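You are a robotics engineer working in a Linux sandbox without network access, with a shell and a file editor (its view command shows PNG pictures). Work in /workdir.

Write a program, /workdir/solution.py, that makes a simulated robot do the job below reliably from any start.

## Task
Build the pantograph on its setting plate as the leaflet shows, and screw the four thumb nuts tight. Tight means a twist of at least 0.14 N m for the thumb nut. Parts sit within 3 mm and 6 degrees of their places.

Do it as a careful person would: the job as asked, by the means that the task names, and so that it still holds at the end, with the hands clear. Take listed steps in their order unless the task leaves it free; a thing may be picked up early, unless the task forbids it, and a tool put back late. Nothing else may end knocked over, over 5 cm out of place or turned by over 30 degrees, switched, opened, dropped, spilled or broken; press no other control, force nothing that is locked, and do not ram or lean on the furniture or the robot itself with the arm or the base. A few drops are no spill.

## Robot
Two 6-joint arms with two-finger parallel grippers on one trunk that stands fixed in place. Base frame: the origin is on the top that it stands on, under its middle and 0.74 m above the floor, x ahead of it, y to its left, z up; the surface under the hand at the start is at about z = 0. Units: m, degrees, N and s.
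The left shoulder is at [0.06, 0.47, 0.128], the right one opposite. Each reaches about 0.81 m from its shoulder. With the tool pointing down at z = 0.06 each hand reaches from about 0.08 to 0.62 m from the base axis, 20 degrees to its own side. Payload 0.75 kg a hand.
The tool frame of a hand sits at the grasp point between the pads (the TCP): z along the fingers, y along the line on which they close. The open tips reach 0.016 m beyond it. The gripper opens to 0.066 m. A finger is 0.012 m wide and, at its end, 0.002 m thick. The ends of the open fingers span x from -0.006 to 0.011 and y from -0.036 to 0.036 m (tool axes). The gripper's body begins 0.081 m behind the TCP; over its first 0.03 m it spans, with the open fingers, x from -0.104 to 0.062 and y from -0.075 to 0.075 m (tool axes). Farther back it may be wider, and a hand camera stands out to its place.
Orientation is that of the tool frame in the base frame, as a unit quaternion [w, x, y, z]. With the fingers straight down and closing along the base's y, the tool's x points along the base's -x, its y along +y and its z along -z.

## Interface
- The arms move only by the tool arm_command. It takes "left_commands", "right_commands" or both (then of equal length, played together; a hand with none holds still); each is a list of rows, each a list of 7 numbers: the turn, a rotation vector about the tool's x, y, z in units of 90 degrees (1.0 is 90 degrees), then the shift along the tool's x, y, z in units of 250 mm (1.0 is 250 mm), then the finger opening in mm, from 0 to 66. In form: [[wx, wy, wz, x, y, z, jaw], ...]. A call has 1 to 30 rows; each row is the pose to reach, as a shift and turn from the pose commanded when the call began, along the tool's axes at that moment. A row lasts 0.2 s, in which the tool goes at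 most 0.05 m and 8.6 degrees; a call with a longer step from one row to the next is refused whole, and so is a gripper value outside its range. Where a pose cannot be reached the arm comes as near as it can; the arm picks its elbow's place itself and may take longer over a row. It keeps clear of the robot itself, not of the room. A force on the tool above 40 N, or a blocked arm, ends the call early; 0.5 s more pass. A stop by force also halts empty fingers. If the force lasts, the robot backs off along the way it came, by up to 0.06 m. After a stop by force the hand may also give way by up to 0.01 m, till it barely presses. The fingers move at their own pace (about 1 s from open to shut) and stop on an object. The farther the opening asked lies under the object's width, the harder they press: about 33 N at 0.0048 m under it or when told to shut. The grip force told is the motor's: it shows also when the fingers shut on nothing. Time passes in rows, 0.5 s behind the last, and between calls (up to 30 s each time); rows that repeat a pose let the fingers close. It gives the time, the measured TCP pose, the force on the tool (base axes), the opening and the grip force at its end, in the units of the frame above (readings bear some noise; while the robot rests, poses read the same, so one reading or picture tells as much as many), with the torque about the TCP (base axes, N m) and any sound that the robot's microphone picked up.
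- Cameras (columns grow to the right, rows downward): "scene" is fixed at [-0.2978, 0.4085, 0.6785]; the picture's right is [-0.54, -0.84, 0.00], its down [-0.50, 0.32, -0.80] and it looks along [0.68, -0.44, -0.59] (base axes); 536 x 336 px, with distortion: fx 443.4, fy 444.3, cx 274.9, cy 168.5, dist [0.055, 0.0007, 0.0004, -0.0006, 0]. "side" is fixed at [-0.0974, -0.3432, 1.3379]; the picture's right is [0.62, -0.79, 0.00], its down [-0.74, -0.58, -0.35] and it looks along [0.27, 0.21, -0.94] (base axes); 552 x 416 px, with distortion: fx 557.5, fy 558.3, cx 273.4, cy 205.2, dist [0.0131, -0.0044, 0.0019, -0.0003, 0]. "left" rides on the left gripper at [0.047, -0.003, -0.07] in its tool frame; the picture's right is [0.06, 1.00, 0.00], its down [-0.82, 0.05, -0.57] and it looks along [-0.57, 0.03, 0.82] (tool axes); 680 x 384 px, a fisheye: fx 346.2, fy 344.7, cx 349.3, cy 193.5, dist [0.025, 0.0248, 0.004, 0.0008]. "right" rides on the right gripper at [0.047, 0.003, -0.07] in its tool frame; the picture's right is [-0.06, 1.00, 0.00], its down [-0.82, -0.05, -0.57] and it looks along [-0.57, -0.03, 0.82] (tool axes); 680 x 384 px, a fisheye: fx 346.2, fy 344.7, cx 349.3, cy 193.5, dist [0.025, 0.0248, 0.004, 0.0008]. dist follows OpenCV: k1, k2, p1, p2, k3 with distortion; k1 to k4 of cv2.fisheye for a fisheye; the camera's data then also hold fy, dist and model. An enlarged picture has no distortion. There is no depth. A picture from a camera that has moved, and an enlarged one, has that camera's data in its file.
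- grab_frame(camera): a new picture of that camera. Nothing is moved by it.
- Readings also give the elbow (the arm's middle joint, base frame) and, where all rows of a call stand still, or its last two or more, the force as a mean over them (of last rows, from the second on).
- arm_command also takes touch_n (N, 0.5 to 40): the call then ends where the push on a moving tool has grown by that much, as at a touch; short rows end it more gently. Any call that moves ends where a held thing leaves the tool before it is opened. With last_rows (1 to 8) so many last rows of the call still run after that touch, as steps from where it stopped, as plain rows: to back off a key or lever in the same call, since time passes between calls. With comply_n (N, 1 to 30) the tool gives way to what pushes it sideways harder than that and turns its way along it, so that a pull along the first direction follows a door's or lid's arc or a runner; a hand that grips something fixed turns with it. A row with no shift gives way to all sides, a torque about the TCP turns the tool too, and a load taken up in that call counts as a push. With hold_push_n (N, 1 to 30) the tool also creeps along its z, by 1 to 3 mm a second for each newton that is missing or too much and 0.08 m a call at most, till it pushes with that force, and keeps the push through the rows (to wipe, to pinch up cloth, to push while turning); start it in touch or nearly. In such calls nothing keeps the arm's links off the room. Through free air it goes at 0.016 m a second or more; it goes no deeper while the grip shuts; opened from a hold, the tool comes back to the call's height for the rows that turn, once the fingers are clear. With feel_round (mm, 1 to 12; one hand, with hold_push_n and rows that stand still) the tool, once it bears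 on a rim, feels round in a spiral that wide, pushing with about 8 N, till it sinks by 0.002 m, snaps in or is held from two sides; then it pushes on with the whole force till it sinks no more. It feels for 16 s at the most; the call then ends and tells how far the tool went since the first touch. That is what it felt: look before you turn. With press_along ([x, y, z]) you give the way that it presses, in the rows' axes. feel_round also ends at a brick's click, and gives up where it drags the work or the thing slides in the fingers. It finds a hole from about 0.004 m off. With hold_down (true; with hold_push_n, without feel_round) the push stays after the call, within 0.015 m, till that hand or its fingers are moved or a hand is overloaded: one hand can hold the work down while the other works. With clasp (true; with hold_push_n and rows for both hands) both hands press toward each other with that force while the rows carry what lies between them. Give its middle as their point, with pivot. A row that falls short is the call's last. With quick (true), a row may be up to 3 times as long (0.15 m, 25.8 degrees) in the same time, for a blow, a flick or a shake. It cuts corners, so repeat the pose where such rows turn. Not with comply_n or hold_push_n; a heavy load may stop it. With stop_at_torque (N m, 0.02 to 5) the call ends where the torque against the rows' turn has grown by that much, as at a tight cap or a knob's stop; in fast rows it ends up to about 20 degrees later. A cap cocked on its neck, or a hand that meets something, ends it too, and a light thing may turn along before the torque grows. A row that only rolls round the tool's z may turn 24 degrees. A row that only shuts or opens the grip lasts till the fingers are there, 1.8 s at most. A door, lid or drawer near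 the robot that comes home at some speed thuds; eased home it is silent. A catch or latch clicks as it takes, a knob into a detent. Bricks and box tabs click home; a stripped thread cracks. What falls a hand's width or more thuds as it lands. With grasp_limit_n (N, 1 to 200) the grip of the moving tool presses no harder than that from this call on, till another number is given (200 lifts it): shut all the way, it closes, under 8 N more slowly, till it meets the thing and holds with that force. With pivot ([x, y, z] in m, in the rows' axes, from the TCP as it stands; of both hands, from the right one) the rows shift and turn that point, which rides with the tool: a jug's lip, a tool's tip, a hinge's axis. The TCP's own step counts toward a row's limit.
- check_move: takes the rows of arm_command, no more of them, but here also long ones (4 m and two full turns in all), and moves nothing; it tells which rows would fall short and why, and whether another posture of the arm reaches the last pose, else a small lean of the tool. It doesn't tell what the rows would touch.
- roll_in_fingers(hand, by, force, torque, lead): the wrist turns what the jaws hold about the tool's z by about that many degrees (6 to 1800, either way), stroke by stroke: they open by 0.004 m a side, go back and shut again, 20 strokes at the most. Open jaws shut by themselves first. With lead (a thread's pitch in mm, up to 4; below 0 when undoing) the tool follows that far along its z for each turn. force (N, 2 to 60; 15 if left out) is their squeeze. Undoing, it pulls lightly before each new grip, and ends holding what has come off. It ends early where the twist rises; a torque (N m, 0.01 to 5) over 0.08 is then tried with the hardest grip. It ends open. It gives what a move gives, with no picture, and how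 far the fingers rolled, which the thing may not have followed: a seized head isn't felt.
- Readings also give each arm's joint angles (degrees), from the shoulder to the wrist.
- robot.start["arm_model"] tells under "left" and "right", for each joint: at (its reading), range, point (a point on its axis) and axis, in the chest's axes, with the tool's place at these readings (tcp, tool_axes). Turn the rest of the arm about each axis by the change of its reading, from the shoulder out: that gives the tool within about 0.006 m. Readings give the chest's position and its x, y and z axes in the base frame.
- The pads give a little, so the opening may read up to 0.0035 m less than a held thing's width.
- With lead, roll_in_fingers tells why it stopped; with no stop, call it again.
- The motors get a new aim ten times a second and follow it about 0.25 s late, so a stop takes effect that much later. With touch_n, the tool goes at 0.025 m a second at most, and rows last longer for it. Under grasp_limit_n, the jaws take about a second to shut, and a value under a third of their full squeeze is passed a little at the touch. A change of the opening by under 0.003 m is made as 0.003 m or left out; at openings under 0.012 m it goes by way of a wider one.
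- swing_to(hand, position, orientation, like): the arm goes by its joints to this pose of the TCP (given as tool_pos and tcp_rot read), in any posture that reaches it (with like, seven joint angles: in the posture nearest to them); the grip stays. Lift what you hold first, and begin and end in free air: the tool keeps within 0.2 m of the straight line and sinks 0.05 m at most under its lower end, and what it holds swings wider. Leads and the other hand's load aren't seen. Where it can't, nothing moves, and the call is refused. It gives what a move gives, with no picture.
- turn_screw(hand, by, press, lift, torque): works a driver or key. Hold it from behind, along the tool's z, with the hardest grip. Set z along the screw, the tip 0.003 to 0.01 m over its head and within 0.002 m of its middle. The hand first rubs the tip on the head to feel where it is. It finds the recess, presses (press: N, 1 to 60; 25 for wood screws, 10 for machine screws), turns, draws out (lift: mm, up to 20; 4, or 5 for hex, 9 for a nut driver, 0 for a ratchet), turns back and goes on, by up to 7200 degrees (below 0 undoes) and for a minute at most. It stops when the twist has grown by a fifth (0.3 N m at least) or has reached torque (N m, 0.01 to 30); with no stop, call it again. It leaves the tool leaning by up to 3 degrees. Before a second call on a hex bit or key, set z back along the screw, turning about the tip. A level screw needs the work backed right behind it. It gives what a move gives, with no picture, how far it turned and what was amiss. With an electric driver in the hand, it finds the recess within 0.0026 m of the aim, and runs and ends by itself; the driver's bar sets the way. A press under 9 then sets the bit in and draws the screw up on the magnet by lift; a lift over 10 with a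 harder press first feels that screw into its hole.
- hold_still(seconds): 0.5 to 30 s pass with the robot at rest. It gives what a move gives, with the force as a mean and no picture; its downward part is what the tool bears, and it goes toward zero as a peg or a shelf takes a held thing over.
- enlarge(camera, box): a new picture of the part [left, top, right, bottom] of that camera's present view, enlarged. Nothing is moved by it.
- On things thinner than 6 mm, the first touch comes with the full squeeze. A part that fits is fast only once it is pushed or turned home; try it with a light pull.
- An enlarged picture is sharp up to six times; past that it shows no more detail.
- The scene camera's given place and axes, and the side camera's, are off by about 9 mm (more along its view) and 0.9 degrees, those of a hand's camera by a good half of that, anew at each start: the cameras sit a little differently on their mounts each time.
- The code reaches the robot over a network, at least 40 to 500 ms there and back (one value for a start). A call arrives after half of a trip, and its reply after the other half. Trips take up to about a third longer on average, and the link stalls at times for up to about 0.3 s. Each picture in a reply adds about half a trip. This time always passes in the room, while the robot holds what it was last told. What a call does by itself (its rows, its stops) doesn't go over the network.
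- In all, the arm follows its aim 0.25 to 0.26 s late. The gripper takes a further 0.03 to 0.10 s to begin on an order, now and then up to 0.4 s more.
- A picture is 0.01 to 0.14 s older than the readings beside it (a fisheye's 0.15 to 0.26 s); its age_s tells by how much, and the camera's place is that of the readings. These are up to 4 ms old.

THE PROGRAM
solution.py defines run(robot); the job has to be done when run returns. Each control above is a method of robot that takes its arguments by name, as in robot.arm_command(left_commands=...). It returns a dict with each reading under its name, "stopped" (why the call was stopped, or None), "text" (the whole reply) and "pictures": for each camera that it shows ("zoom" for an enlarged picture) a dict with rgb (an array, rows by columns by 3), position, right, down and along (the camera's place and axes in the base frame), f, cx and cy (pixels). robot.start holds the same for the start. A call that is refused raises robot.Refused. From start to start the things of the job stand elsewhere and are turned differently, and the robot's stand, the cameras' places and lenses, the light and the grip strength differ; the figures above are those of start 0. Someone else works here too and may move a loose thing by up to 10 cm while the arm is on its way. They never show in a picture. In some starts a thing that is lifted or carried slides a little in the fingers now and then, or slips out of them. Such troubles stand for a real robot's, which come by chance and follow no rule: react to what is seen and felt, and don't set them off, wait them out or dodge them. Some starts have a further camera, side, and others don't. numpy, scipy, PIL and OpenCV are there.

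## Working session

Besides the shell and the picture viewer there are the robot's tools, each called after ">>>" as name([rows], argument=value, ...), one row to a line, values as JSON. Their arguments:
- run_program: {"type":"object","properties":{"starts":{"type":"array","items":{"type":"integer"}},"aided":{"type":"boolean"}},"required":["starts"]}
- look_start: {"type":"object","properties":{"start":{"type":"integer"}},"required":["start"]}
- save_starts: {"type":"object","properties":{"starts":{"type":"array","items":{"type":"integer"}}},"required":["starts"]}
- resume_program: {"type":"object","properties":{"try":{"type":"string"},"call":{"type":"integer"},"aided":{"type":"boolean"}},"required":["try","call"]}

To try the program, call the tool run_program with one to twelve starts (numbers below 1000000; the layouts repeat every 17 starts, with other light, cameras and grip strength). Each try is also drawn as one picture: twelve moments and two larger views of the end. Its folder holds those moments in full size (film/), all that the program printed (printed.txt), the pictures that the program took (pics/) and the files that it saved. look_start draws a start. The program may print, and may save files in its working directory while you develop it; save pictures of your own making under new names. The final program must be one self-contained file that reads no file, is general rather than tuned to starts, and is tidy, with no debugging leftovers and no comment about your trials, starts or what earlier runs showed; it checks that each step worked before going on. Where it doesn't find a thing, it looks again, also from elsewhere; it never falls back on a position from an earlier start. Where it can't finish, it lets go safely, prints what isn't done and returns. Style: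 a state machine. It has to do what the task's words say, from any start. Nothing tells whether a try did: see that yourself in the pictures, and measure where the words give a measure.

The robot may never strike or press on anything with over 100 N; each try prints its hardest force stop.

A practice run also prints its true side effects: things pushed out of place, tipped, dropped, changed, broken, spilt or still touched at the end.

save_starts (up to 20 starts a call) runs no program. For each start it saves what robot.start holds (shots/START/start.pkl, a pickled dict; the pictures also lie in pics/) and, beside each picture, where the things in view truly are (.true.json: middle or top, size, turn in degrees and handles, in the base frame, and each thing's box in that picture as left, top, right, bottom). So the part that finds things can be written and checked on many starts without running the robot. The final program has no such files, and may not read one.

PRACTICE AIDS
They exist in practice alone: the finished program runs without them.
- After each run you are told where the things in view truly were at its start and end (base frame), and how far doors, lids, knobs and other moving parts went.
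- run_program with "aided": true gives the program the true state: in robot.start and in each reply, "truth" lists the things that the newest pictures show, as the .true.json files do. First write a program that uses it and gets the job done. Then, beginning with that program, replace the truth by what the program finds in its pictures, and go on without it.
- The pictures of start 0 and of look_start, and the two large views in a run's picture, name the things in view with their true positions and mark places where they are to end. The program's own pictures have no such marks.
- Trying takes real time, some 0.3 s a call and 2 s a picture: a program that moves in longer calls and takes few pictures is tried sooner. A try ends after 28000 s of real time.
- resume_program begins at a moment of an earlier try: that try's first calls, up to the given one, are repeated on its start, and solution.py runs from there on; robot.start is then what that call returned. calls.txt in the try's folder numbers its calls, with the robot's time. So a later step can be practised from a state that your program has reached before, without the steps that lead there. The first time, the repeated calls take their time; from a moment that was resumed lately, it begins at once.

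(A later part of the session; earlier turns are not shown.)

```bash
cd /workdir; cat src/s90*.py; cat dev/h.py
```

```text
# ---------------------------------------------------------------- the state machine

class Builder:
    """Builds the pantograph. Each state is a method that returns the next state."""

    PATIENCE = 70  # states that one step of the leaflet may take

    def __init__(self, robot):
        self.robot = robot
        self.arms = [Arm(robot, name) for name in ("left", "right")]
        self.scene, self.jobs = Scene(), leaflet_jobs()
        self.arm, self.job, self.part, self.leg = self.arms[0], None, None, None
        self.grip = None  # the tool's pose in the frame of the part that it holds
        self.stance = None  # the joints' aim at the start of a stroke on a nut
        self.patience = self.PATIENCE

    def run(self, state):
        while state and self.patience > -12:
            self.patience -= 1
            state = self.step(state)
        left = [job.name for job in self.jobs if not job.done]
        print("Not done: " + ", ".join(left) if left else "The pantograph is built and its nuts are tight.")

    def step(self, state):
        try:
            return state()
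        except (Mishap, self.robot.Refused) as mishap:
            print(f"{state.__name__}: {mishap}")
            return self.recover

    def use(self, arm):
        if arm is not self.arm:
            park(self.arm, self.scene)
            self.arm = arm
        return arm

    def arm_to_see(self, points, far):
        costs = [viewpoints(arm, points, far, self.scene.obstacles())[1].min(initial=np.inf)
                 + (arm is not self.arm) for arm in self.arms]
        return self.arms[np.argmin(costs)] if np.isfinite(min(costs)) else None

    def find_plate(self):
        for arm in self.arms:
            arm.swing(arm.calibration.base() @ hand_down((0.30, arm.side * 0.50, 0.25), 0))
        views = []
        for arm in self.arms[::-1]:
            tour = calibrate(arm, np.eye(4))
            arm.tint = board_tint(tour[0])
            views += tour[:4]
            if arm is not self.arm:
                park(arm, self.scene)
        self.scene.fixtures += [(robot_shape(), self.arm.calibration.base()),
                                (leaflet_slab(), find_leaflet(views) @ turn("y", 27))]
        return self.survey

    def survey(self):
        self.sweep(BARS, (0, 0.3, RAILS), 0.15)
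        self.sweep((POST, NUT), (-0.06, -0.3, BOARD), 0.3)
        return self.choose

    def lacking(self, kinds):
        return [kind for kind in kinds if sum(part.kind is kind for part in self.scene.parts)
                < sum(job.kind is kind for job in self.jobs)]

    def sweep(self, kinds, focus, reach):
        """Look over the table, outward from a place, till no part of these kinds is missing."""
        x, y = (a.ravel() for a in np.meshgrid(np.arange(-0.36, 0.22, 0.03), np.arange(-0.57, 0.58, 0.03)))
        cells = np.stack([x, y, ground(np.stack([x, y], -1))], -1)
        cells = cells[(length(cells - focus) < reach) & (gaps(cells, self.scene.fixtures[1:], floor=-1) > 0.01)]
        cells, views = cells[np.argsort(length(cells - focus))], []
        while len(cells) and self.lacking(kinds):
            patch, cells = cells[length(cells - cells[0]) < 0.14], cells[1:]
            arm = self.arm_to_see(patch, 0.27)
            try:
                look_from(self.use(arm or self.arm), self.scene, patch, 0.27)
            except NoWay:
                continue
            views.append(self.arm.look())
            sight_setting(self.arm, views[-1], self.scene.occluders()[1:])
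            if kinds[0].is_bar:
                self.scene.take_in_bars(views[-3:])
            else:
                self.scene.take_in(views[-1])
            cells = cells[~self.scene.in_view(views[-1], cells)]

    def choose(self):
        """Take up the first step that is not done, with the handiest part for it."""
        job = next((job for job in self.jobs if not job.done), None)
        if job and job is not self.job:
            self.job, self.part, self.patience = job, None, self.PATIENCE
        if not job or self.patience < 0:
            return self.retire
        if job.part:
            return self.verify
        if self.part not in self.scene.loose(job.kind):
            if not self.scene.loose(job.kind):
                return self.search
            self.part = min(self.scene.loose(job.kind), key=self.effort)
        return self.inspect

    def effort(self, part):
        obstacles = self.scene.obstacles(part)
        costs = grasp_costs(self.arms, part.kind, part.T, obstacles, part.kind.likes).min(0)
        direct = (costs + seat_costs(self.arms, self.job, obstacles).min(0)).min()
        return min(direct, 5 + costs.min(), 12) + 4 * part.failures + length(part.middle - self.job.seat[:3, 3])

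    def search(self):
        self.sweep((self.job.kind,), self.part.middle if self.part else (0, 0, 0), 1.0)
        if not self.scene.loose(self.job.kind):
            self.scene.phantoms = []
            self.patience -= 20
            raise Mishap(f"no {self.job.kind.name} to be seen")
        return self.choose

    def inspect(self):
        """Find the chosen part's pose from two sides and plan its way."""
        part, scene, views = self.part, self.scene, []
        fars = (0.24, 0.22) if part.kind.is_bar else (0.19, 0.15)
        arm = self.use(self.arm_to_see(part.points, fars[0]) or self.arm)
        for far in fars:
            look_from(arm, scene, part.points, far, views)
            if not views and not part.kind.is_bar:
                scene.take_in(arm.look())
                if part not in scene.parts:
                    return self.search
            views.append(arm.look(None if part.kind.is_bar else ball(part.middle, 0.035)))
        if part.kind.is_bar:
            fit = fit_bar(views, part.kind, part.T, scene.occluders(part))
        else:
            fit = locate(views, part.kind, part.middle, scene.occluders(part))
        if fit.support < 0.55:
            scene.parts.remove(part)
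            scene.phantoms.append(part.middle)
            return self.search
        part.T = at_rest(part.kind, fit.T)
        self.leg = plan(self.arms, part, self.job, scene.obstacles(part))
        return self.pick

    def pick(self):
        part, leg = self.part, self.leg
        arm, kind = self.use(leg.arm), part.kind
        arm.jaw = kind.opening
        travel(arm, backed_off(part.T @ leg.like @ leg.grasp, 0.04), self.scene.obstacles())
        fit = refit([picture_of(arm, part)], part, self.scene, pose(p=part.middle),
                    spread((0.3, 0.3, 0.5 if kind.is_bar else 3), (2, 2, 0.2)))
        if fit.support < 0.5:
            raise Mishap(f"the {kind.name} is no longer where it was")
        part.T = fit.T
        tool = part.T @ leg.like @ leg.grasp
        arm.settle(backed_off(tool, 0.011), 1.2 * MM)
        if arm.sink(tool, way_out(tool)) > 3 * MM:
            raise Mishap(f"the fingers do not get down beside the {kind.name}")
        arm.set_jaw(0)
        if not arm.holds(kind):
            raise Mishap(f"the fingers did not close on the {kind.name}")
        self.grip = inverse(part.T @ leg.like) @ arm.tool
        self.grip = leg.grasp @ twist(untwist(inverse(leg.grasp) @ self.grip) * (0, 1, 0, 1, 0, 1))
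        arm.slide(backed_off(arm.tool, 0.03))
        return self.carry

    def goal(self):
        """The tool pose that brings the held part to the end of its leg."""
        kind = self.part.kind
        tools = self.leg.goal @ kind.likes @ self.grip
        cost = hold_cost(self.arm, tools, kind.opening, self.scene.obstacles(self.part))
        cost = np.minimum(cost, 8 + self.arm.strain(tools))
        if not np.isfinite(cost.min()):
            raise Mishap(f"the {kind.name} cannot be put there as it is held")
        return tools[(cost + length(self.arm.calibration.joints(tools) - self.arm.q) / 300).argmin()]

    def sight_grip(self):
        """See how the part sits in the fingers now; gives whether it was found there."""
        arm, part = self.arm, self.part
        part.T = arm.tool @ inverse(self.grip)
        if not arm.holds(part.kind):
            raise Mishap(f"the {part.kind.name} is no longer in the fingers")
        view = picture_of(arm, part)
        sigmas = spread((0.3, 2, 0.3), (2, 0.3, 1)) if part.kind.is_bar else spread((0.7, 6, 0.7), (2, 0.3, 2))
        for wider in (1, 3):
            fit = refit([view], part, self.scene, arm.tool @ shift(z=0.011), sigmas * (1, wider, 1, wider, 1, wider))
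            if fit.support > 0.55:
                part.T, self.grip = fit.T, inverse(fit.T) @ arm.tool
                return True
        return False

    def carry(self):
        depth = self.job.depth if self.leg.final else 0
        load = apply(inverse(self.grip), self.part.kind.points)
        travel(self.arm, raised(self.goal(), depth + 0.025), self.scene.obstacles(self.part), load)
        return self.seat if self.leg.final else self.set_down

    def set_down(self):
        self.sight_grip()
        self.arm.settle(raised(self.goal(), 8 * MM), 3 * MM)
        self.arm.sink(raised(self.goal(), -1 * MM))
        self.let_go()
        return self.choose

    def let_go(self):
        arm, part = self.arm, self.part
        part.T, self.grip = arm.tool @ inverse(self.grip), None
        arm.guess_aim()
        arm.set_jaw(part.kind.opening)
        arm.slide(backed_off(arm.tool, 0.04))

    def seat(self):
        arm, job = self.arm, self.job
        for x, y in ((0, 0), (0, 0), (1.5, 0), (-1.5, 0), (0, 1.5), (0, -1.5)):
            if not self.sight_grip():
                raise Mishap(f"the {job.name} does not sit in the fingers as it should")
            goal = sight_plate(arm.look(), self.scene) @ shift(x * MM, y * MM) @ self.goal()
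            arm.settle(raised(goal, job.depth + 4 * MM), 0.5 * MM)
            if arm.sink(goal) < max(job.depth - 2.5 * MM, job.depth / 2):
                self.let_go()
                return self.verify
            arm.slide(raised(goal, job.depth + 0.02))
        raise Mishap(f"the {job.name} does not go into its place")

    def verify(self):
        """Look at the part that was let go in its place; a nut may be anywhere along its thread."""
        part, job, views = self.part, self.job, []
        seats = job.seat @ part.kind.likes
        part.T = seat = raised(seats[distance(seats, part.T)[1].argmin()], -job.screwed)
        for far in (0.22, 0.22) if part.kind.is_bar else (0.15, 0.15):
            look_from(self.arm, self.scene, part.points, far, views)
            views.append(self.arm.look())
            plate = sight_plate(views[-1], self.scene)
            views[-1].pose = inverse(plate) @ views[-1].pose
        fit = refit(views, part, self.scene, seat, spread(3, 2))
        part.T = plate @ fit.T
        far, turned = distance(seat, fit.T)
        if fit.support < 0.55 or far > 2 * MM or turned > 4:
            if not job.screwed:
                job.part = part.job = None
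            job.tight = False
            raise Mishap(f"the {job.name} does not sit in its place")
        job.part, part.job = part, job.name
        job.done = job.kind is not NUT or job.tight
        return self.choose if job.done else self.reach_nut

    def sight_nut(self):
        """See where the nut is on its stud; gives the tool pose from which to turn it."""
        part = self.part
        part.T = shift(*part.T[:2, 3], self.job.seat[2, 3] - self.job.screwed)
        fit = refit([picture_of(self.arm, part)], part, self.scene, part.T, spread((1, 1, 0.1), (1.5, 1.5, 0.3)))
        if fit.support < 0.5:
            raise Mishap("the nut is not seen on its stud")
        part.T = fit.T
        return turning_pose(self.arm, part)

    def reach_nut(self):
        """Bring the open fingers of the nearer arm down round the nut."""
        part = self.part
        arm = self.use(min(self.arms, key=lambda arm: max(length((part.middle - arm.shoulder)[:2]), 0.55)
                           + MM * (arm is not self.arm)))
        arm.jaw = NUT.opening
        travel(arm, raised(turning_pose(arm, part), 0.035), self.scene.obstacles())
        tool = self.sight_nut()
        arm.settle(raised(tool, 0.016), 0.6 * MM)
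        arm.sink(tool)
        self.stance = arm.q + arm.lag(arm.q)[0]
        return self.run_down

    def centred(self):
        """Turn the open hand back for a stroke; gives whether it still stands true round the nut."""
        self.arm.aim_joints(self.stance)
        off = (self.arm.tool - self.sight_nut())[:3, 3]
        return length(off[:2]) < 1.8 * MM and abs(off[2]) < 1.8 * MM

    def run_down(self):
        """One long stroke, but no farther than the thread is surely free."""
        arm, job = self.arm, self.job
        free = (job.seat[2, 3] - job.screwed - NUT_SEAT) / PITCH * 360 - 40
        if free < 20:
            return self.tighten
        if not self.centred():
            return self.reach_nut
        grip_nut(arm, 20)
        met = arm.roll(min(free, STROKE_ANGLE), 14, 0.1)
        job.screwed += PITCH * (arm.q[5] - self.stance[5]) / 360
        release_nut(arm, self.stance)
        return self.tighten if met else self.run_down

    def tighten(self):
        arm, job = self.arm, self.job
        if not self.centred():
            return self.reach_nut
        grip_nut(arm, 200)
        job.tight = draw_tight(arm, self.stance)
        job.screwed = min(job.screwed + PITCH * (arm.q[5] - self.stance[5]) / 360 + job.tight, job.seat[2, 3] - NUT_SEAT)
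        release_nut(arm, self.stance)
        if not job.tight:
            return self.run_down
        arm.slide(raised(arm.tool, 0.04))
        return self.verify

    def recover(self):
        """After a mishap, get the hand clear and what it holds safely down."""
        arm, part, held = self.arm, self.part, self.grip is not None
        if len(self.scene.fixtures) == 1:
            return self.find_plate if self.patience > self.PATIENCE - 10 else None
        if held:
            part.T = arm.tool @ inverse(self.grip)
            if arm.width > 4 * MM:
                return self.put_away if self.leg.final else self.lower
            self.grip = None
            self.scene.parts.remove(part)
        arm.set_jaw(max(arm.jaw, part.kind.opening if part else 0))
        if arm.tool[2, 3] < 0.1:
            arm.slide(backed_off(arm.tool, 0.04))
        return self.search if held else self.choose

    def put_away(self):
        """Choose free ground for a part that cannot go into its place as it is held."""
        arm, kind, obstacles = self.arm, self.part.kind, self.scene.obstacles(self.part)
        self.leg.final = False
        arm.slide(raised(arm.tool, 0.03))
        places = np.reshape(resting_places(kind, obstacles), (-1, 4, 4))
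        costs = hold_cost(arm, places[:, None] @ kind.likes @ self.grip, kind.opening, obstacles).min(-1)
        if not np.isfinite(costs).any():
            return self.lower
        self.leg.goal = places[costs.argmin()]
        return self.carry

    def lower(self):
        """Set the held part down on whatever lies under it."""
        self.arm.sink(raised(self.arm.tool, TABLE + 0.016 - self.arm.tool[2, 3]))
        self.let_go()
        return self.choose

    def retire(self):
        park(self.arm, self.scene)


def run(robot):
    builder = Builder(robot)
    builder.run(builder.find_plate)
# ---- development harness: logging, overlays, state snapshots for resume_program
import pickle, time, glob, io, os, json
np.set_printoptions(precision=2, suppress=True, linewidth=200)
class DEV:
    t = 0.0; calls = 0; n = 0; stop = None; state = ''; last = None; fine = True; pics = True; cpu = time.process_time()
LOG = open('log.txt', 'w')
def log(*a): print('[%5.0f #%d]' % (DEV.t, DEV.calls), *a, flush=True, file=LOG)
_print = print
def print(*a, **k):
    _print(*a, **k)
    if 'file' not in k: log('PRINT', *a)
class Proxy:
    def __init__(s, real): s.real = real; s.start = real.start; s.Refused = real.Refused
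    def __getattr__(s, n):
        def f(**k):
            try: r = getattr(s.real, n)(**k)
            except s.Refused as e: log('REFUSED', n, str(e)[:150]); raise
            for l in r.get('text', '').split('\n'):
                if 'sound' in l or 'heard' in l or 'microphone' in l: log('SOUND', l[:150])
            if r.get('truth'): DEV.truth = r['truth']
            DEV.calls += 1; DEV.t = r.get('time_s', DEV.t); DEV.last = r; return r
        return f
def _names():
    return {id(v): k for k, v in globals().items() if isinstance(v, (type, Kind, Shape))}
def snapshot(b, state):
    names = _names()
    class P(pickle.Pickler):
        def persistent_id(s, o):
            if isinstance(o, Proxy): return 'robot'
            if isinstance(o, type) and o.__name__ in globals() and globals()[o.__name__] is o and o.__module__ == Arm.__module__: return o.__name__
            if isinstance(o, (Kind, Shape)): return names.get(id(o))
    with open('state_%04d_%s.pkl' % (DEV.calls, state), 'wb') as f:
        pickle.dump((DEV.t, DEV.calls, state, [a.q for a in b.arms]), f); P(f).dump(b)
def restore(robot):
    t = robot.start['time_s']; qs = [Arm.__new__(Arm) for _ in 'lr']; best = None
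    for a, n in zip(qs, ('left', 'right')): a.name = n
    for f in glob.glob('/workdir/runs/*/state_*.pkl') + glob.glob('/workdir/runs/*/*/state_*.pkl'):
        h = pickle.load(open(f, 'rb'))
        if (f.endswith(DEV.file) if hasattr(DEV, 'file') else abs(h[0] - t) < 1.5):
            class U(pickle.Unpickler):
                def persistent_load(s, p): return robot if p == 'robot' else globals()[p]
            fh = open(f, 'rb'); pickle.load(fh); b = U(fh).load(); e = 0
            for a in b.arms: q = a.q; a.take(robot.start); e += np.abs(a.q - q).max()
            key = (round(e / 2), round(abs(h[0] - t), 1), -os.path.getmtime(f))
            if best is None or key < best[0]: best = (key, b, h, f)
    DEV.t, DEV.calls = best[2][:2]
    if hasattr(DEV, 'file'):
        DEV.calls = DEV.call
        for a in best[1].arms: a.guess_aim(); a.jaw = min(a.width, a.WIDEST)
    for a in best[1].arms:
        if not hasattr(a.chain, 'zeros'): a.chain.signs = np.array([-a.side, 1, 1, -a.side, 1, -a.side]); a.chain.zeros = np.array([0, 78.79, 11.21, .035, .035, -.047])
    for old, new in zip(best[1].jobs, leaflet_jobs()): old.__dict__ = {**new.__dict__, **old.__dict__, **({} if old.part else dict(seat=new.seat, depth=new.depth))}
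    best[1].scene.__dict__ = {**Scene().__dict__, **best[1].scene.__dict__}
    for p in best[1].scene.parts: p.__dict__ = {**Part(p.kind, p.T).__dict__, **p.__dict__}
    best[1].robot = robot; best[1].__dict__.setdefault('patience', 70)
    for j in best[1].jobs: j.done = j.done or (j.part is not None and j.kind is not NUT)
    log('restored', best[3], "key", best[0][:2])
    return best[1], best[2][2]
def overlay(views, shape, T, others, tag):
    if not DEV.pics: return
    ims = []
    for v in views:
        im = (255 * (v.rgb[:, :, ::-1] / 255.) ** .7).astype(np.uint8).copy()
        rows = visible_edges(v, shape, T, others); uv, _ = project_edges(v, T, rows)
        for p, ok in zip(uv, v.shows(uv)):
            if ok: cv2.circle(im, tuple(int(round(a * 16)) for a in p), 12 if v.fisheye else 22, (0, 255, 0), -1, cv2.LINE_AA, 4)
        ims.append(cv2.resize(im, None, fx=480 / im.shape[0], fy=480 / im.shape[0], interpolation=cv2.INTER_AREA))
    cv2.imwrite('o%04d_%s_%s.jpg' % (DEV.calls, DEV.state, tag), np.hstack(ims))
def show(T): return '%s %s' % (T[:3, 3] * 1e3, np.degrees(rotvec(T[:3, :3])))
def keep(views, **k):
    if DEV.pics: pickle.dump(dict(views=[{**v.__dict__, 'blurred': {}, 'hidden': np.packbits(v.hidden), 'rgb': cv2.imencode('.png', v.rgb)[1]} for v in views], **k), open('v%04d_%s.pkl' % (DEV.calls, DEV.state), 'wb'))
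def parts_of(scene): return [(p.kind.name, p.T, p.job) for p in scene.parts]
_refit, _locate, _nudge, _plan, _step, _fit_bar = refit, locate, Arm.aim_joints, plan, Builder.step, fit_bar
def refit(views, part, scene, frame, sigmas, *a, **k):
    f = _refit(views, part, scene, frame, sigmas, *a, **k); d = untwist(inverse(frame) @ f.T @ inverse(part.T) @ frame)
    log('  refit', part.kind.name, 'sup %.2f n %d' % (f.support, f.count), 'moved', d[3:] * 1e3, np.degrees(d[:3]))
    keep(views, kind=part.kind.name, T=part.T, frame=frame, sigmas=sigmas, parts=parts_of(scene), fit=f.T)
    overlay(views, part.kind.shape, f.T, scene.occluders(part), 'refit'); return f
def locate(views, kind, point, others):
    f = _locate(views, kind, point, others)
    log('  locate', kind.name, 'sup %.2f n %d' % (f.support, f.count), 'at', apply(f.T, kind.middle) * 1e3, 'tilt %.1f gap %.1f' % (angle_between(f.T[:3, 2], UP), hovering(kind, f.T) * 1e3))
    keep(views, kind=kind.name, point=point, parts=parts_of(DEV.b.scene), fit=f.T)
    overlay(views, kind.shape, f.T, others, 'locate'); return f
def nudge(arm, T, *a, **k):
    _nudge(arm, T, *a, **k); DEV.trace.append('%.1f,%.1f,%.1f' % tuple((arm.tool[:3, 3] - DEV.goal[:3, 3]) * 1e3))
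DEV.trace = []; DEV.goal = np.eye(4)
def traced(f):
    def g(arm, T, *a, **k):
        DEV.goal = T; DEV.trace = []; r = f(arm, T, *a, **k)
        log('  ' + f.__name__, ' '.join(DEV.trace[1::2] if f.__name__ == 'settle' else DEV.trace), 'j2 %.0f' % arm.q[2], 'rot', np.degrees(rotvec(arm.tool[:3, :3] @ T[:3, :3].T)), 'F', DEV.last[arm.name + '_contact_force']); return r
    return g
Arm.aim_joints = nudge; Arm.sink = traced(Arm.sink); Arm.settle = traced(Arm.settle)
_sight_plate = sight_plate
def sight_plate(view, scene, *a):
    T = _sight_plate(view, scene, *a); p = DEV.b.job.seat[:3, 3]
    log('  plate at seat', (apply(T, p) - p) * 1e3, np.degrees(rotvec(T[:3, :3])))
    overlay([view], SETTING, T, scene.occluders()[1:], 'plate'); return T
def plan(arms, part, job, obstacles):
    l = _plan(arms, part, job, obstacles); t = part.T @ l.like @ l.grasp
    log('  plan', job.name, l.arm.name, 'part', show(part.T), 'lean %.0f' % angle_between(t[:3, 2], -UP), 'FINAL' if l.final else 'to ' + show(l.goal)); return l
def step(b, state):
    DEV.state = state.__name__; DEV.b = b
    if DEV.calls: snapshot(b, DEV.state)
    if DEV.stop and DEV.stop(b, DEV.state): log('dev stop'); return None
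    log(DEV.state, b.job.name if b.job else '', b.arm.name, 'w %.1f' % (b.arm.width * 1e3)); r = _step(b, state)
    if DEV.state in ('survey', 'search'):
        for p in b.scene.parts: log('    ', p.kind.name, p.middle * 1e3, 'tilt %.0f' % angle_between(p.T[:3, 2], UP), p.job or '')
    return r
Builder.step = step
def run(robot):
    robot = Proxy(robot)
    if robot.start['time_s'] > 0: b, state = restore(robot)
    else: b, state = Builder(robot), 'find_plate'
    b.run(getattr(b, getattr(DEV, 'first', state)))
    log('end; cpu %.0f' % (time.process_time() - DEV.cpu))
def fit_bar(views, kind, T, others, *a):
    f = _fit_bar(views, kind, T, others, *a)
    if DEV.state == 'inspect':
        log('  fit_bar', kind.name, 'sup %.2f n %d' % (f.support, f.count), show(T), '->', show(f.T)); overlay(views, kind.shape, f.T, others, 'bar')
    return f

def _tip(a): return ((apply(a.tool, [0, 0, .016]) - np.r_[DEV.b.part.middle[:2], NUT_SEAT]) * 1e3).round(1)
_roll = Arm.roll
def roll(a, *k):
    t0, w0, j = _tip(a), a.width, a.q[5]; m0 = DEV.last[a.name + '_torque'][2]; r = _roll(a, *k); L = DEV.last
    log('  roll', t0, '->', _tip(a), 'by %.0f' % (a.q[5] - j), 'MET' if r else '', 'w %.1f %.1f' % (w0 * 1e3, a.width * 1e3), 'g', L[a.name + '_grip_force'], 'Mz', m0, L[a.name + '_torque'][2], L.get('sound', ''))
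    return r
Arm.roll = roll

_draw_tight = draw_tight
def draw_tight(a, stance):
    out = []; t0 = _tip(a); j = a.q[5]
    def f(arm, q): _nudge(arm, q); out.append('%.0f:%.2f/%.1f' % (arm.q[5] - j, arm.twist, arm.width * 1e3))
    Arm.aim_joints = f
    try: r = _draw_tight(a, stance)
    finally: Arm.aim_joints = nudge; log('  draw', t0, '->', _tip(a), ' '.join(out))
    if r and getattr(DEV, 'hold', 0): log('  held', ['%.3f' % (a.take(a.robot.hold_still(seconds=0.5)) and a.twist) for _ in range(6)])
    return r
```

```bash
cd /workdir; cat src/s20*.py
```

```text
# ---------------------------------------------------------------- pictures and edge fitting

# How an edge shows: the step in (log R, log G, log B) from outside to inside.
ANY = (0.0, 0.0, 0.0)
LIGHTER = (0.58, 0.58, 0.58)
DARKER = (-0.58, -0.58, -0.58)
BLACKER = (-0.3, -0.5, -0.8)
YELLOWER = (0.7, 0.2, -0.9)
BLUER = (-0.9, -0.2, 0.6)
REDDER = (0.7, -0.6, -0.5)
STROKE = (9.0, 9.0, 9.0)  # a thin dark line instead of a step


class View:
    """One picture with its lens and its camera's pose."""

    def __init__(self, picture, camera):
        self.rgb = picture["rgb"]
        self.size = np.array(self.rgb.shape[1::-1])
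        self.pose = camera
        self.f = np.array([picture["f"], picture.get("fy", picture["f"])])
        self.c = np.array([picture["cx"], picture["cy"]])
        self.fisheye = picture.get("model") == "fisheye"
        self.k = np.array(picture.get("dist", np.zeros(4)), float)
        self.hidden = np.zeros(self.rgb.shape[:2], np.uint8)
        self.blurred = {}

    def bend(self, theta):
        t2 = theta * theta
        k = self.k
        return theta * (1 + t2 * (k[0] + t2 * (k[1] + t2 * (k[2] + t2 * k[3]))))

    def project(self, points):
        P = (points - self.pose[:3, 3]) @ self.pose[:3, :3]
        if self.fisheye:
            r = np.hypot(P[..., 0], P[..., 1]) + 1e-12
            theta = np.minimum(np.arctan2(r, P[..., 2]), 1.6)
            return P[..., :2] * (self.bend(theta) / r)[..., None] * self.f + self.c
        return P[..., :2] / np.maximum(P[..., 2:], 1e-3) * self.f + self.c

    def rays(self, uv):
        m = (np.asarray(uv, float) - self.c) / self.f
        d = length(m) + 1e-12
        table = np.linspace(0, 1.6, 800)
        theta = np.interp(d, self.bend(table), table) if self.fisheye else np.arctan(d)
        ray = np.concatenate([m * (np.sin(theta) / d)[..., None], np.cos(theta)[..., None]], -1)
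        return ray @ self.pose[:3, :3].T

    def on_level(self, uv, z):
        """Where the sight lines through these pixel places come down to the height z."""
        rays = self.rays(uv)
        return self.pose[:3, 3] + rays * (z - self.pose[2, 3]) / np.minimum(rays[..., 2:], -1e-3)

    def hide(self, outline, margin):
        """Mask what lies behind a closed outline in space."""
        shares = np.linspace(0, 1, 12, endpoint=False)[:, None, None]
        dense = (outline + shares * (np.roll(outline, -1, 0) - outline)).transpose(1, 0, 2)
        polygon = np.rint(np.clip(self.project(dense.reshape(-1, 3)), -2e4, 2e4)).astype(np.int32)
        cv2.fillPoly(self.hidden, [polygon], 1)
        cv2.polylines(self.hidden, [polygon], True, 1, max(1, int(2 * margin * self.f[0])))

    def log_colour(self, sigma):
        sigma = max(sigma, 0.6)
        if sigma not in self.blurred:
            smooth = cv2.GaussianBlur(self.rgb.astype(np.float32), (0, 0), sigma)
            self.blurred[sigma] = np.log(smooth + 20.0)
        return self.blurred[sigma]

    def shows(self, uv, border=2):
        """Which pixel places lie inside the picture and are not behind a finger."""
        inside = ((uv > border) & (uv < self.size - 1 - border)).all(-1)
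        ij = np.clip(np.rint(uv), 0, self.size - 1).astype(int)
        return inside & (self.hidden[ij[..., 1], ij[..., 0]] == 0)


def pixels(view, mrad):
    return max(round(mrad * view.f[0] / 500) / 2, 1.0)


def sample(image, uv):
    """Bilinear samples at a 2-D array of pixel places."""
    uv = uv.astype(np.float32)
    return cv2.remap(image, uv[..., 0], uv[..., 1], cv2.INTER_LINEAR,
                     borderMode=cv2.BORDER_REPLICATE)


class Shape:
    """A rigid thing of boxes and upright cylinders, with rims and strokes on its faces.

    edges() gives rows of: point, tangent, direction to the inside, look.
    """

    def __init__(self, step):
        self.step = step
        self.boxes, self.cylinders, self.marks = [], [], []
        self.low, self.high = np.full(3, np.inf), np.full(3, -np.inf)

    def enclose(self, low, high):
        self.low = np.minimum(self.low, np.array(low) * MM)
        self.high = np.maximum(self.high, np.array(high) * MM)

    def box(self, low, high, look, crease=ANY):
        self.boxes.append((np.array(low, float) * MM, np.array(high, float) * MM, look, crease))
        self.enclose(low, high)

    def cylinder(self, x, y, z0, z1, r, look, crease=ANY):
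        self.cylinders.append((np.array([x, y, z0, z1, r]) * MM, look, crease))
        self.enclose((x - r, y - r, z0), (x + r, y + r, z1))

    def line(self, a, b, inside, look, step=None):
        count = max(2, int(round(np.linalg.norm(b - a) / (step or self.step))))
        rows = np.empty((count, 12))
        rows[:, :3] = a + (np.arange(count)[:, None] + 0.5) / count * (b - a)
        rows[:, 3:] = np.r_[unit(b - a), inside, look]
        return rows

    def circle(self, x, y, z, r, look, count=12):
        count = max(count, int(round(2 * np.pi * r / self.step)))
        a = (np.arange(count) + 0.5) * 2 * np.pi / count
        out = np.stack([np.cos(a), np.sin(a), 0 * a], 1)
        return np.hstack([[x, y, z] + r * out, np.cross(UP, out), -out, np.tile(look, (count, 1))])

    def mark_line(self, a, b, inside, look, step=None, facing=1):
        rows = self.line(np.array(a) * MM, np.array(b) * MM, inside, look, step)
        self.marks.append((rows, facing))

    def mark_circle(self, x, y, z, r, look, facing=1, count=12):
        self.marks.append((self.circle(x * MM, y * MM, z * MM, r * MM, look, count), facing))

    def box_edges(self, eye, low, high, look, crease):
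        ends = (low, high)
        for along, i, j in ((0, 1, 2), (1, 0, 2), (2, 0, 1)):
            for si, sj in ((0, 0), (0, 1), (1, 0), (1, 1)):
                a = low.copy()
                a[i], a[j] = ends[si][i], ends[sj][j]
                sees_i = (eye[i] - a[i]) * (2 * si - 1) > 0
                sees_j = (eye[j] - a[j]) * (2 * sj - 1) > 0
                style = crease if sees_i and sees_j else look
                if (sees_i or sees_j) and style is not None:
                    b = a.copy()
                    b[along] = high[along]
                    inside = np.zeros(3)
                    inside[i], inside[j] = 1 - 2 * si, 1 - 2 * sj
                    yield self.line(a, b, inside, style)

    def cylinder_edges(self, eye, size, look, crease):
        x, y, z0, z1, r = size
        if look is None:
            return
        for z, sign in ((z0, -1), (z1, 1)):
            rows = self.circle(x, y, z, r, look)
            sees_side = ((rows[:, :3] - eye) * rows[:, 6:9]).sum(1) > 0
            rows[:, 8] = -sign
            if (eye[2] - z) * sign <= 0:
                yield rows[sees_side]
            elif crease is None:
                yield rows[~sees_side]
            else:
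                rows[sees_side, 9:] = crease
                yield rows
        away = np.hypot(eye[0] - x, eye[1] - y)
        if away > r * 1.05:
            middle = np.arctan2(eye[1] - y, eye[0] - x)
            for a in middle + np.arccos(r / away) * np.array([-1, 1]):
                out = np.array([np.cos(a), np.sin(a), 0])
                yield self.line([x, y, z0] + r * out, [x, y, z1] + r * out, -out, look)

    def edges(self, eye):
        parts = [rows for rows, facing in self.marks if (eye[2] - rows[0, 2]) * facing > 0]
        for box in self.boxes:
            parts.extend(self.box_edges(eye, *box))
        for cylinder in self.cylinders:
            parts.extend(self.cylinder_edges(eye, *cylinder))
        rows = np.vstack(parts)
        return rows[~self.covers(rows[:, :3], eye, -0.1 * MM)]

    def covers(self, points, eye, grow):
        """Which sight lines from the points to the eye pass through this shape."""
        d = eye - points
        d = np.where(np.abs(d) < 1e-9, 1e-9, d)
        hit = np.zeros(len(points), bool)
        for low, high, _, _ in self.boxes:
            a, b = (low - grow - points) / d, (high + grow - points) / d
            hit |= np.maximum(np.minimum(a, b).max(1), 0) < np.minimum(np.maximum(a, b).min(1), 1)
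        for (x, y, z0, z1, r), _, _ in self.cylinders:
            a, b = (z0 - grow - points[:, 2]) / d[:, 2], (z1 + grow - points[:, 2]) / d[:, 2]
            first, last = np.maximum(np.minimum(a, b), 0), np.minimum(np.maximum(a, b), 1)
            flat = points[:, :2] - [x, y]
            s = -(flat * d[:, :2]).sum(1) / (d[:, :2] ** 2).sum(1)
            nearest = flat + np.clip(s, first, np.maximum(first, last))[:, None] * d[:, :2]
            hit |= (first < last) & (np.linalg.norm(nearest, axis=1) < r + grow)
        return hit

    def hull(self):
        """Points along the edges of the boxes and round the rims of the cylinders."""
        points = []
        for low, high, _, _ in self.boxes:
            for x in np.linspace(low[0], high[0], int((high - low)[0] / 0.02) + 2):
                points += [(x, y, z) for y in (low[1], high[1]) for z in (low[2], high[2])]
        for (x, y, z0, z1, r), _, _ in self.cylinders:
            around = np.radians(np.arange(0, 360, 30 if r > 0.01 else 90))
            points += [(x + r * np.cos(a), y + r * np.sin(a), z) for a in around for z in (z0, z1)]
        return np.array(points)

    def gap(self, points):
        """How far points lie outside this shape (below zero: inside)."""
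        gaps = [np.maximum(low - points, points - high) for low, high, _, _ in self.boxes]
        for (x, y, z0, z1, r), _, _ in self.cylinders:
            gaps.append(np.stack([length(points[..., :2] - [x, y]) - r,
                                  np.maximum(z0 - points[..., 2], points[..., 2] - z1)], -1))
        return np.min([length(np.maximum(d, 0)) + np.minimum(d.max(-1), 0) for d in gaps], 0)


def visible_edges(view, shape, T, others=()):
    """Edge samples of a shape at T that other (shape, pose, margin) triples leave free."""
    eye = view.pose[:3, 3]
    rows = shape.edges(apply(inverse(T), eye))
    for other, place, margin in others:
        back = inverse(place)
        rows = rows[~other.covers(apply(back @ T, rows[:, :3]), apply(back, eye), margin)]
    return rows


def project_edges(view, T, rows):
    """Pixel places and inward picture normals of edge samples; T may be a stack of poses."""
    uv = view.project(apply(T, rows[:, :3]))
    along = unit(view.project(apply(T, rows[:, :3] + 1e-4 * rows[:, 3:6])) - uv)
    inward = view.project(apply(T, rows[:, :3] + 1e-4 * rows[:, 6:9])) - uv
    normal = np.stack([-along[..., 1], along[..., 0]], -1)
    return uv, normal * np.where((inward * normal).sum(-1) < 0, -1, 1)[..., None]


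def edge_strength(outer, middle, inner, look):
    """How strongly log colours across an edge show the look that it should have."""
    step = inner - outer
    signed = (step * look).sum(-1)
    stroke = 1.7 * (np.minimum(inner, outer) - middle).sum(-1)
    plain = np.linalg.norm(step, axis=-1)
    return np.where(look[..., 0] == STROKE[0], stroke, np.where(look.any(-1), signed, plain))


def score_poses(view, poses, rows, scale, full=0.25):
    """Mean edge support, 0 to 1, of each pose at a blur of scale pixels."""
    image = view.log_colour(0.7 * scale)
    scores = []
    for i in range(0, len(poses), 500):
        uv, normal = project_edges(view, poses[i:i + 500], rows)
        colours = [sample(image, uv + k * 1.3 * scale * normal) for k in (-1, 0, 1)]
        support = np.tanh(np.maximum(edge_strength(*colours, rows[None, :, 9:]), 0) / full)
        scores.append(np.where(view.shows(uv), support, 0.15).mean(1))
    return np.concatenate(scores)


def match_edges(view, T, rows, scale):
    """Look along each sample's normal for its edge.

    Gives the rows in view, their normals, offsets (px), strengths and which side is burnt out.
    """
    uv, normal = project_edges(view, T, rows)
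    keep = view.shows(uv) & view.shows(uv + 3 * scale * normal) & view.shows(uv - 3 * scale * normal)
    rows, uv, normal = rows[keep], uv[keep], normal[keep]
    if not len(rows):
        return rows, normal, np.zeros(0), np.zeros(0), np.zeros(0)
    image = view.log_colour(0.7 * scale)
    k = np.arange(-13, 14) * 0.5 * scale
    across = uv[:, None] + k[None, :, None] * normal[:, None]
    side = 1.2 * scale * normal[:, None, ::-1] * [1, -1]
    profile = (sample(image, across) + sample(image, across + side) + sample(image, across - side)) / 3
    look = rows[:, None, 9:]
    stroke = look[..., 0] == STROKE[0]
    strength = np.where(stroke, edge_strength(profile[:, :-10], profile[:, 5:-5], profile[:, 10:], look),
                        edge_strength(profile[:, 3:-7], profile[:, 5:-5], profile[:, 7:-3], look))
    k = k[5:-5]
    a, b, c = strength[:, :-2], strength[:, 1:-1], strength[:, 2:]
    liking = np.sqrt(np.maximum(b, 0)) * np.exp(-0.5 * (k[1:-1] / (2.8 * scale)) ** 2)
    liking *= (b >= a) & (b >= c)
    n, best = np.arange(len(rows)), liking.argmax(1)
    offset = k[best + 1] + 0.5 * scale * peak_offset(a[n, best], b[n, best], c[n, best])
    # The log picture shifts a blurred edge to its dark side; the linear one does not.
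    linear = np.exp(profile).sum(-1)
    slope = np.where(stroke, -linear[:, 5:-5], np.abs(linear[:, 7:-3] - linear[:, 3:-7]))
    near = np.clip(best[:, None] + 1 + np.arange(-2, 3), 1, len(k) - 2)
    top = near[n, slope[n[:, None], near].argmax(1)]
    before, peak, after = (slope[n, top + step] for step in (-1, 0, 1))
    sharp = (peak >= np.maximum(before, after)) & (peak > 0.35 * b[n, best] * linear[n, top + 5])
    offset = np.where(sharp, k[top] + 0.5 * scale * peak_offset(before, peak, after), offset)
    burnt = np.clip((linear - 3 * 262) / 30, 0, 1)
    return (rows, normal, offset, np.where(liking[n, best] > 0, b[n, best], 0),
            burnt[n, best + 11] - burnt[n, best + 1])


def peak_offset(a, b, c):
    return np.clip(0.5 * (a - c) / np.minimum(a - 2 * b + c, -1e-6), -0.5, 0.5)


class Fit:
    """A fitted pose with its support (share of edges found) and its information matrix."""

    def __init__(self, T, support, count, information):
        self.T, self.support, self.count, self.information = T, support, count, information
        self.merit = (support - 0.4) * count


def fit_shape(views, shape, T, scales, others=(), prior=None, faint=0.06):
    """Refine the pose T of a shape on one or more pictures.

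    scales are blurs in milliradians, coarse to fine; prior is (pose, frame in it, six sigmas).
    Two more unknowns take up how far burnt-out areas bloom over their edges, and by how many
    millimetres the sight lines of the first and the last picture pass each other.
    """
    apart = unit(np.cross(*[view.pose[:3, 3] - T[:3, 3] for view in (views[0], views[-1])])) * MM
    skews, miss = np.linspace(-0.5, 0.5, len(views))[:, None] * apart, 0.0
    for mrad in scales:
        columns = []
        for view, skew in zip(views, skews):
            scale, there = pixels(view, mrad), pose(p=miss * skew) @ T
            rows = visible_edges(view, shape, T, others)
            seen, normal, offset, strength, burnt = match_edges(view, there, rows, scale)
            P = apply(there, seen[:, :3])
            uv = view.project(P)
            slope = np.stack([((view.project(P + 1e-5 * e) - uv) * normal).sum(1) / 1e-5
                              for e in T[:3, :3].T], 1)
            columns.append((np.c_[np.cross(seen[:, :3], slope), slope, burnt, slope @ (skew @ T[:3, :3])],
                            offset, np.clip(strength / faint - 0.7, 0, 1), np.full(len(seen), scale),
                            seen[:, 9] != STROKE[0]))
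        J, r, w, tolerance, sure = (np.concatenate(column) for column in zip(*columns))
        if w[sure].sum() < 8:
            return Fit(T, 0.0, sure.sum(), np.zeros((6, 6)))
        A, b = np.eye(8), np.r_[np.zeros(7), -miss]
        A[:6, :6], b[:6] = prior_terms(T, prior)
        x = np.zeros(8)
        for width in (3.0, 2.0, 1.2, 0.8, 0.6, 0.6):
            weight = w / (1 + ((r - J @ x) / (width * tolerance)) ** 2) ** 2 / tolerance ** 2
            H = J.T @ (J * weight[:, None])
            x = np.linalg.solve(H + A, J.T @ (weight * r) + b)
        T, miss = T @ twist(x[:6]), miss + x[7]
    found = (w * (np.abs(r - J @ x) < tolerance))[sure]
    return Fit(T, found.mean(), len(found), H[:6, :6] - np.outer(H[6, :6], H[6, :6]) / (H[6, 6] + 1))


def prior_terms(T, prior):
    damping = np.diag(spread(30, 50) ** -2)
    if prior is None:
        return damping, np.zeros(6)
    expected, frame, sigmas = prior
    steps = twist(1e-5 * np.vstack([np.zeros(6), np.eye(6)]))
    errors = untwist(inverse(expected @ frame) @ T @ steps @ frame) / sigmas
    J = (errors[1:] - errors[0]).T / 1e-5
    return J.T @ J + damping, -J.T @ errors[0]


def scatter(T, frame, sigmas, count):
    """T itself and random poses round it, turned and shifted in the axes of a frame."""
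    x = np.random.default_rng(count).normal(size=(count, 6)) * sigmas
    x[0] = 0
    return frame @ twist(x) @ inverse(frame) @ T


def best_pose(view, shape, poses, mrad, others=()):
    """The one of these nearby poses whose outline the picture bears out best."""
    rows = visible_edges(view, shape, poses[0], others)
    rows = rows[rows[:, 9] != STROKE[0]]
    rows = rows[::len(rows) // 150 + 1]
    return poses[score_poses(view, poses, rows, pixels(view, mrad)).argmax()]
```

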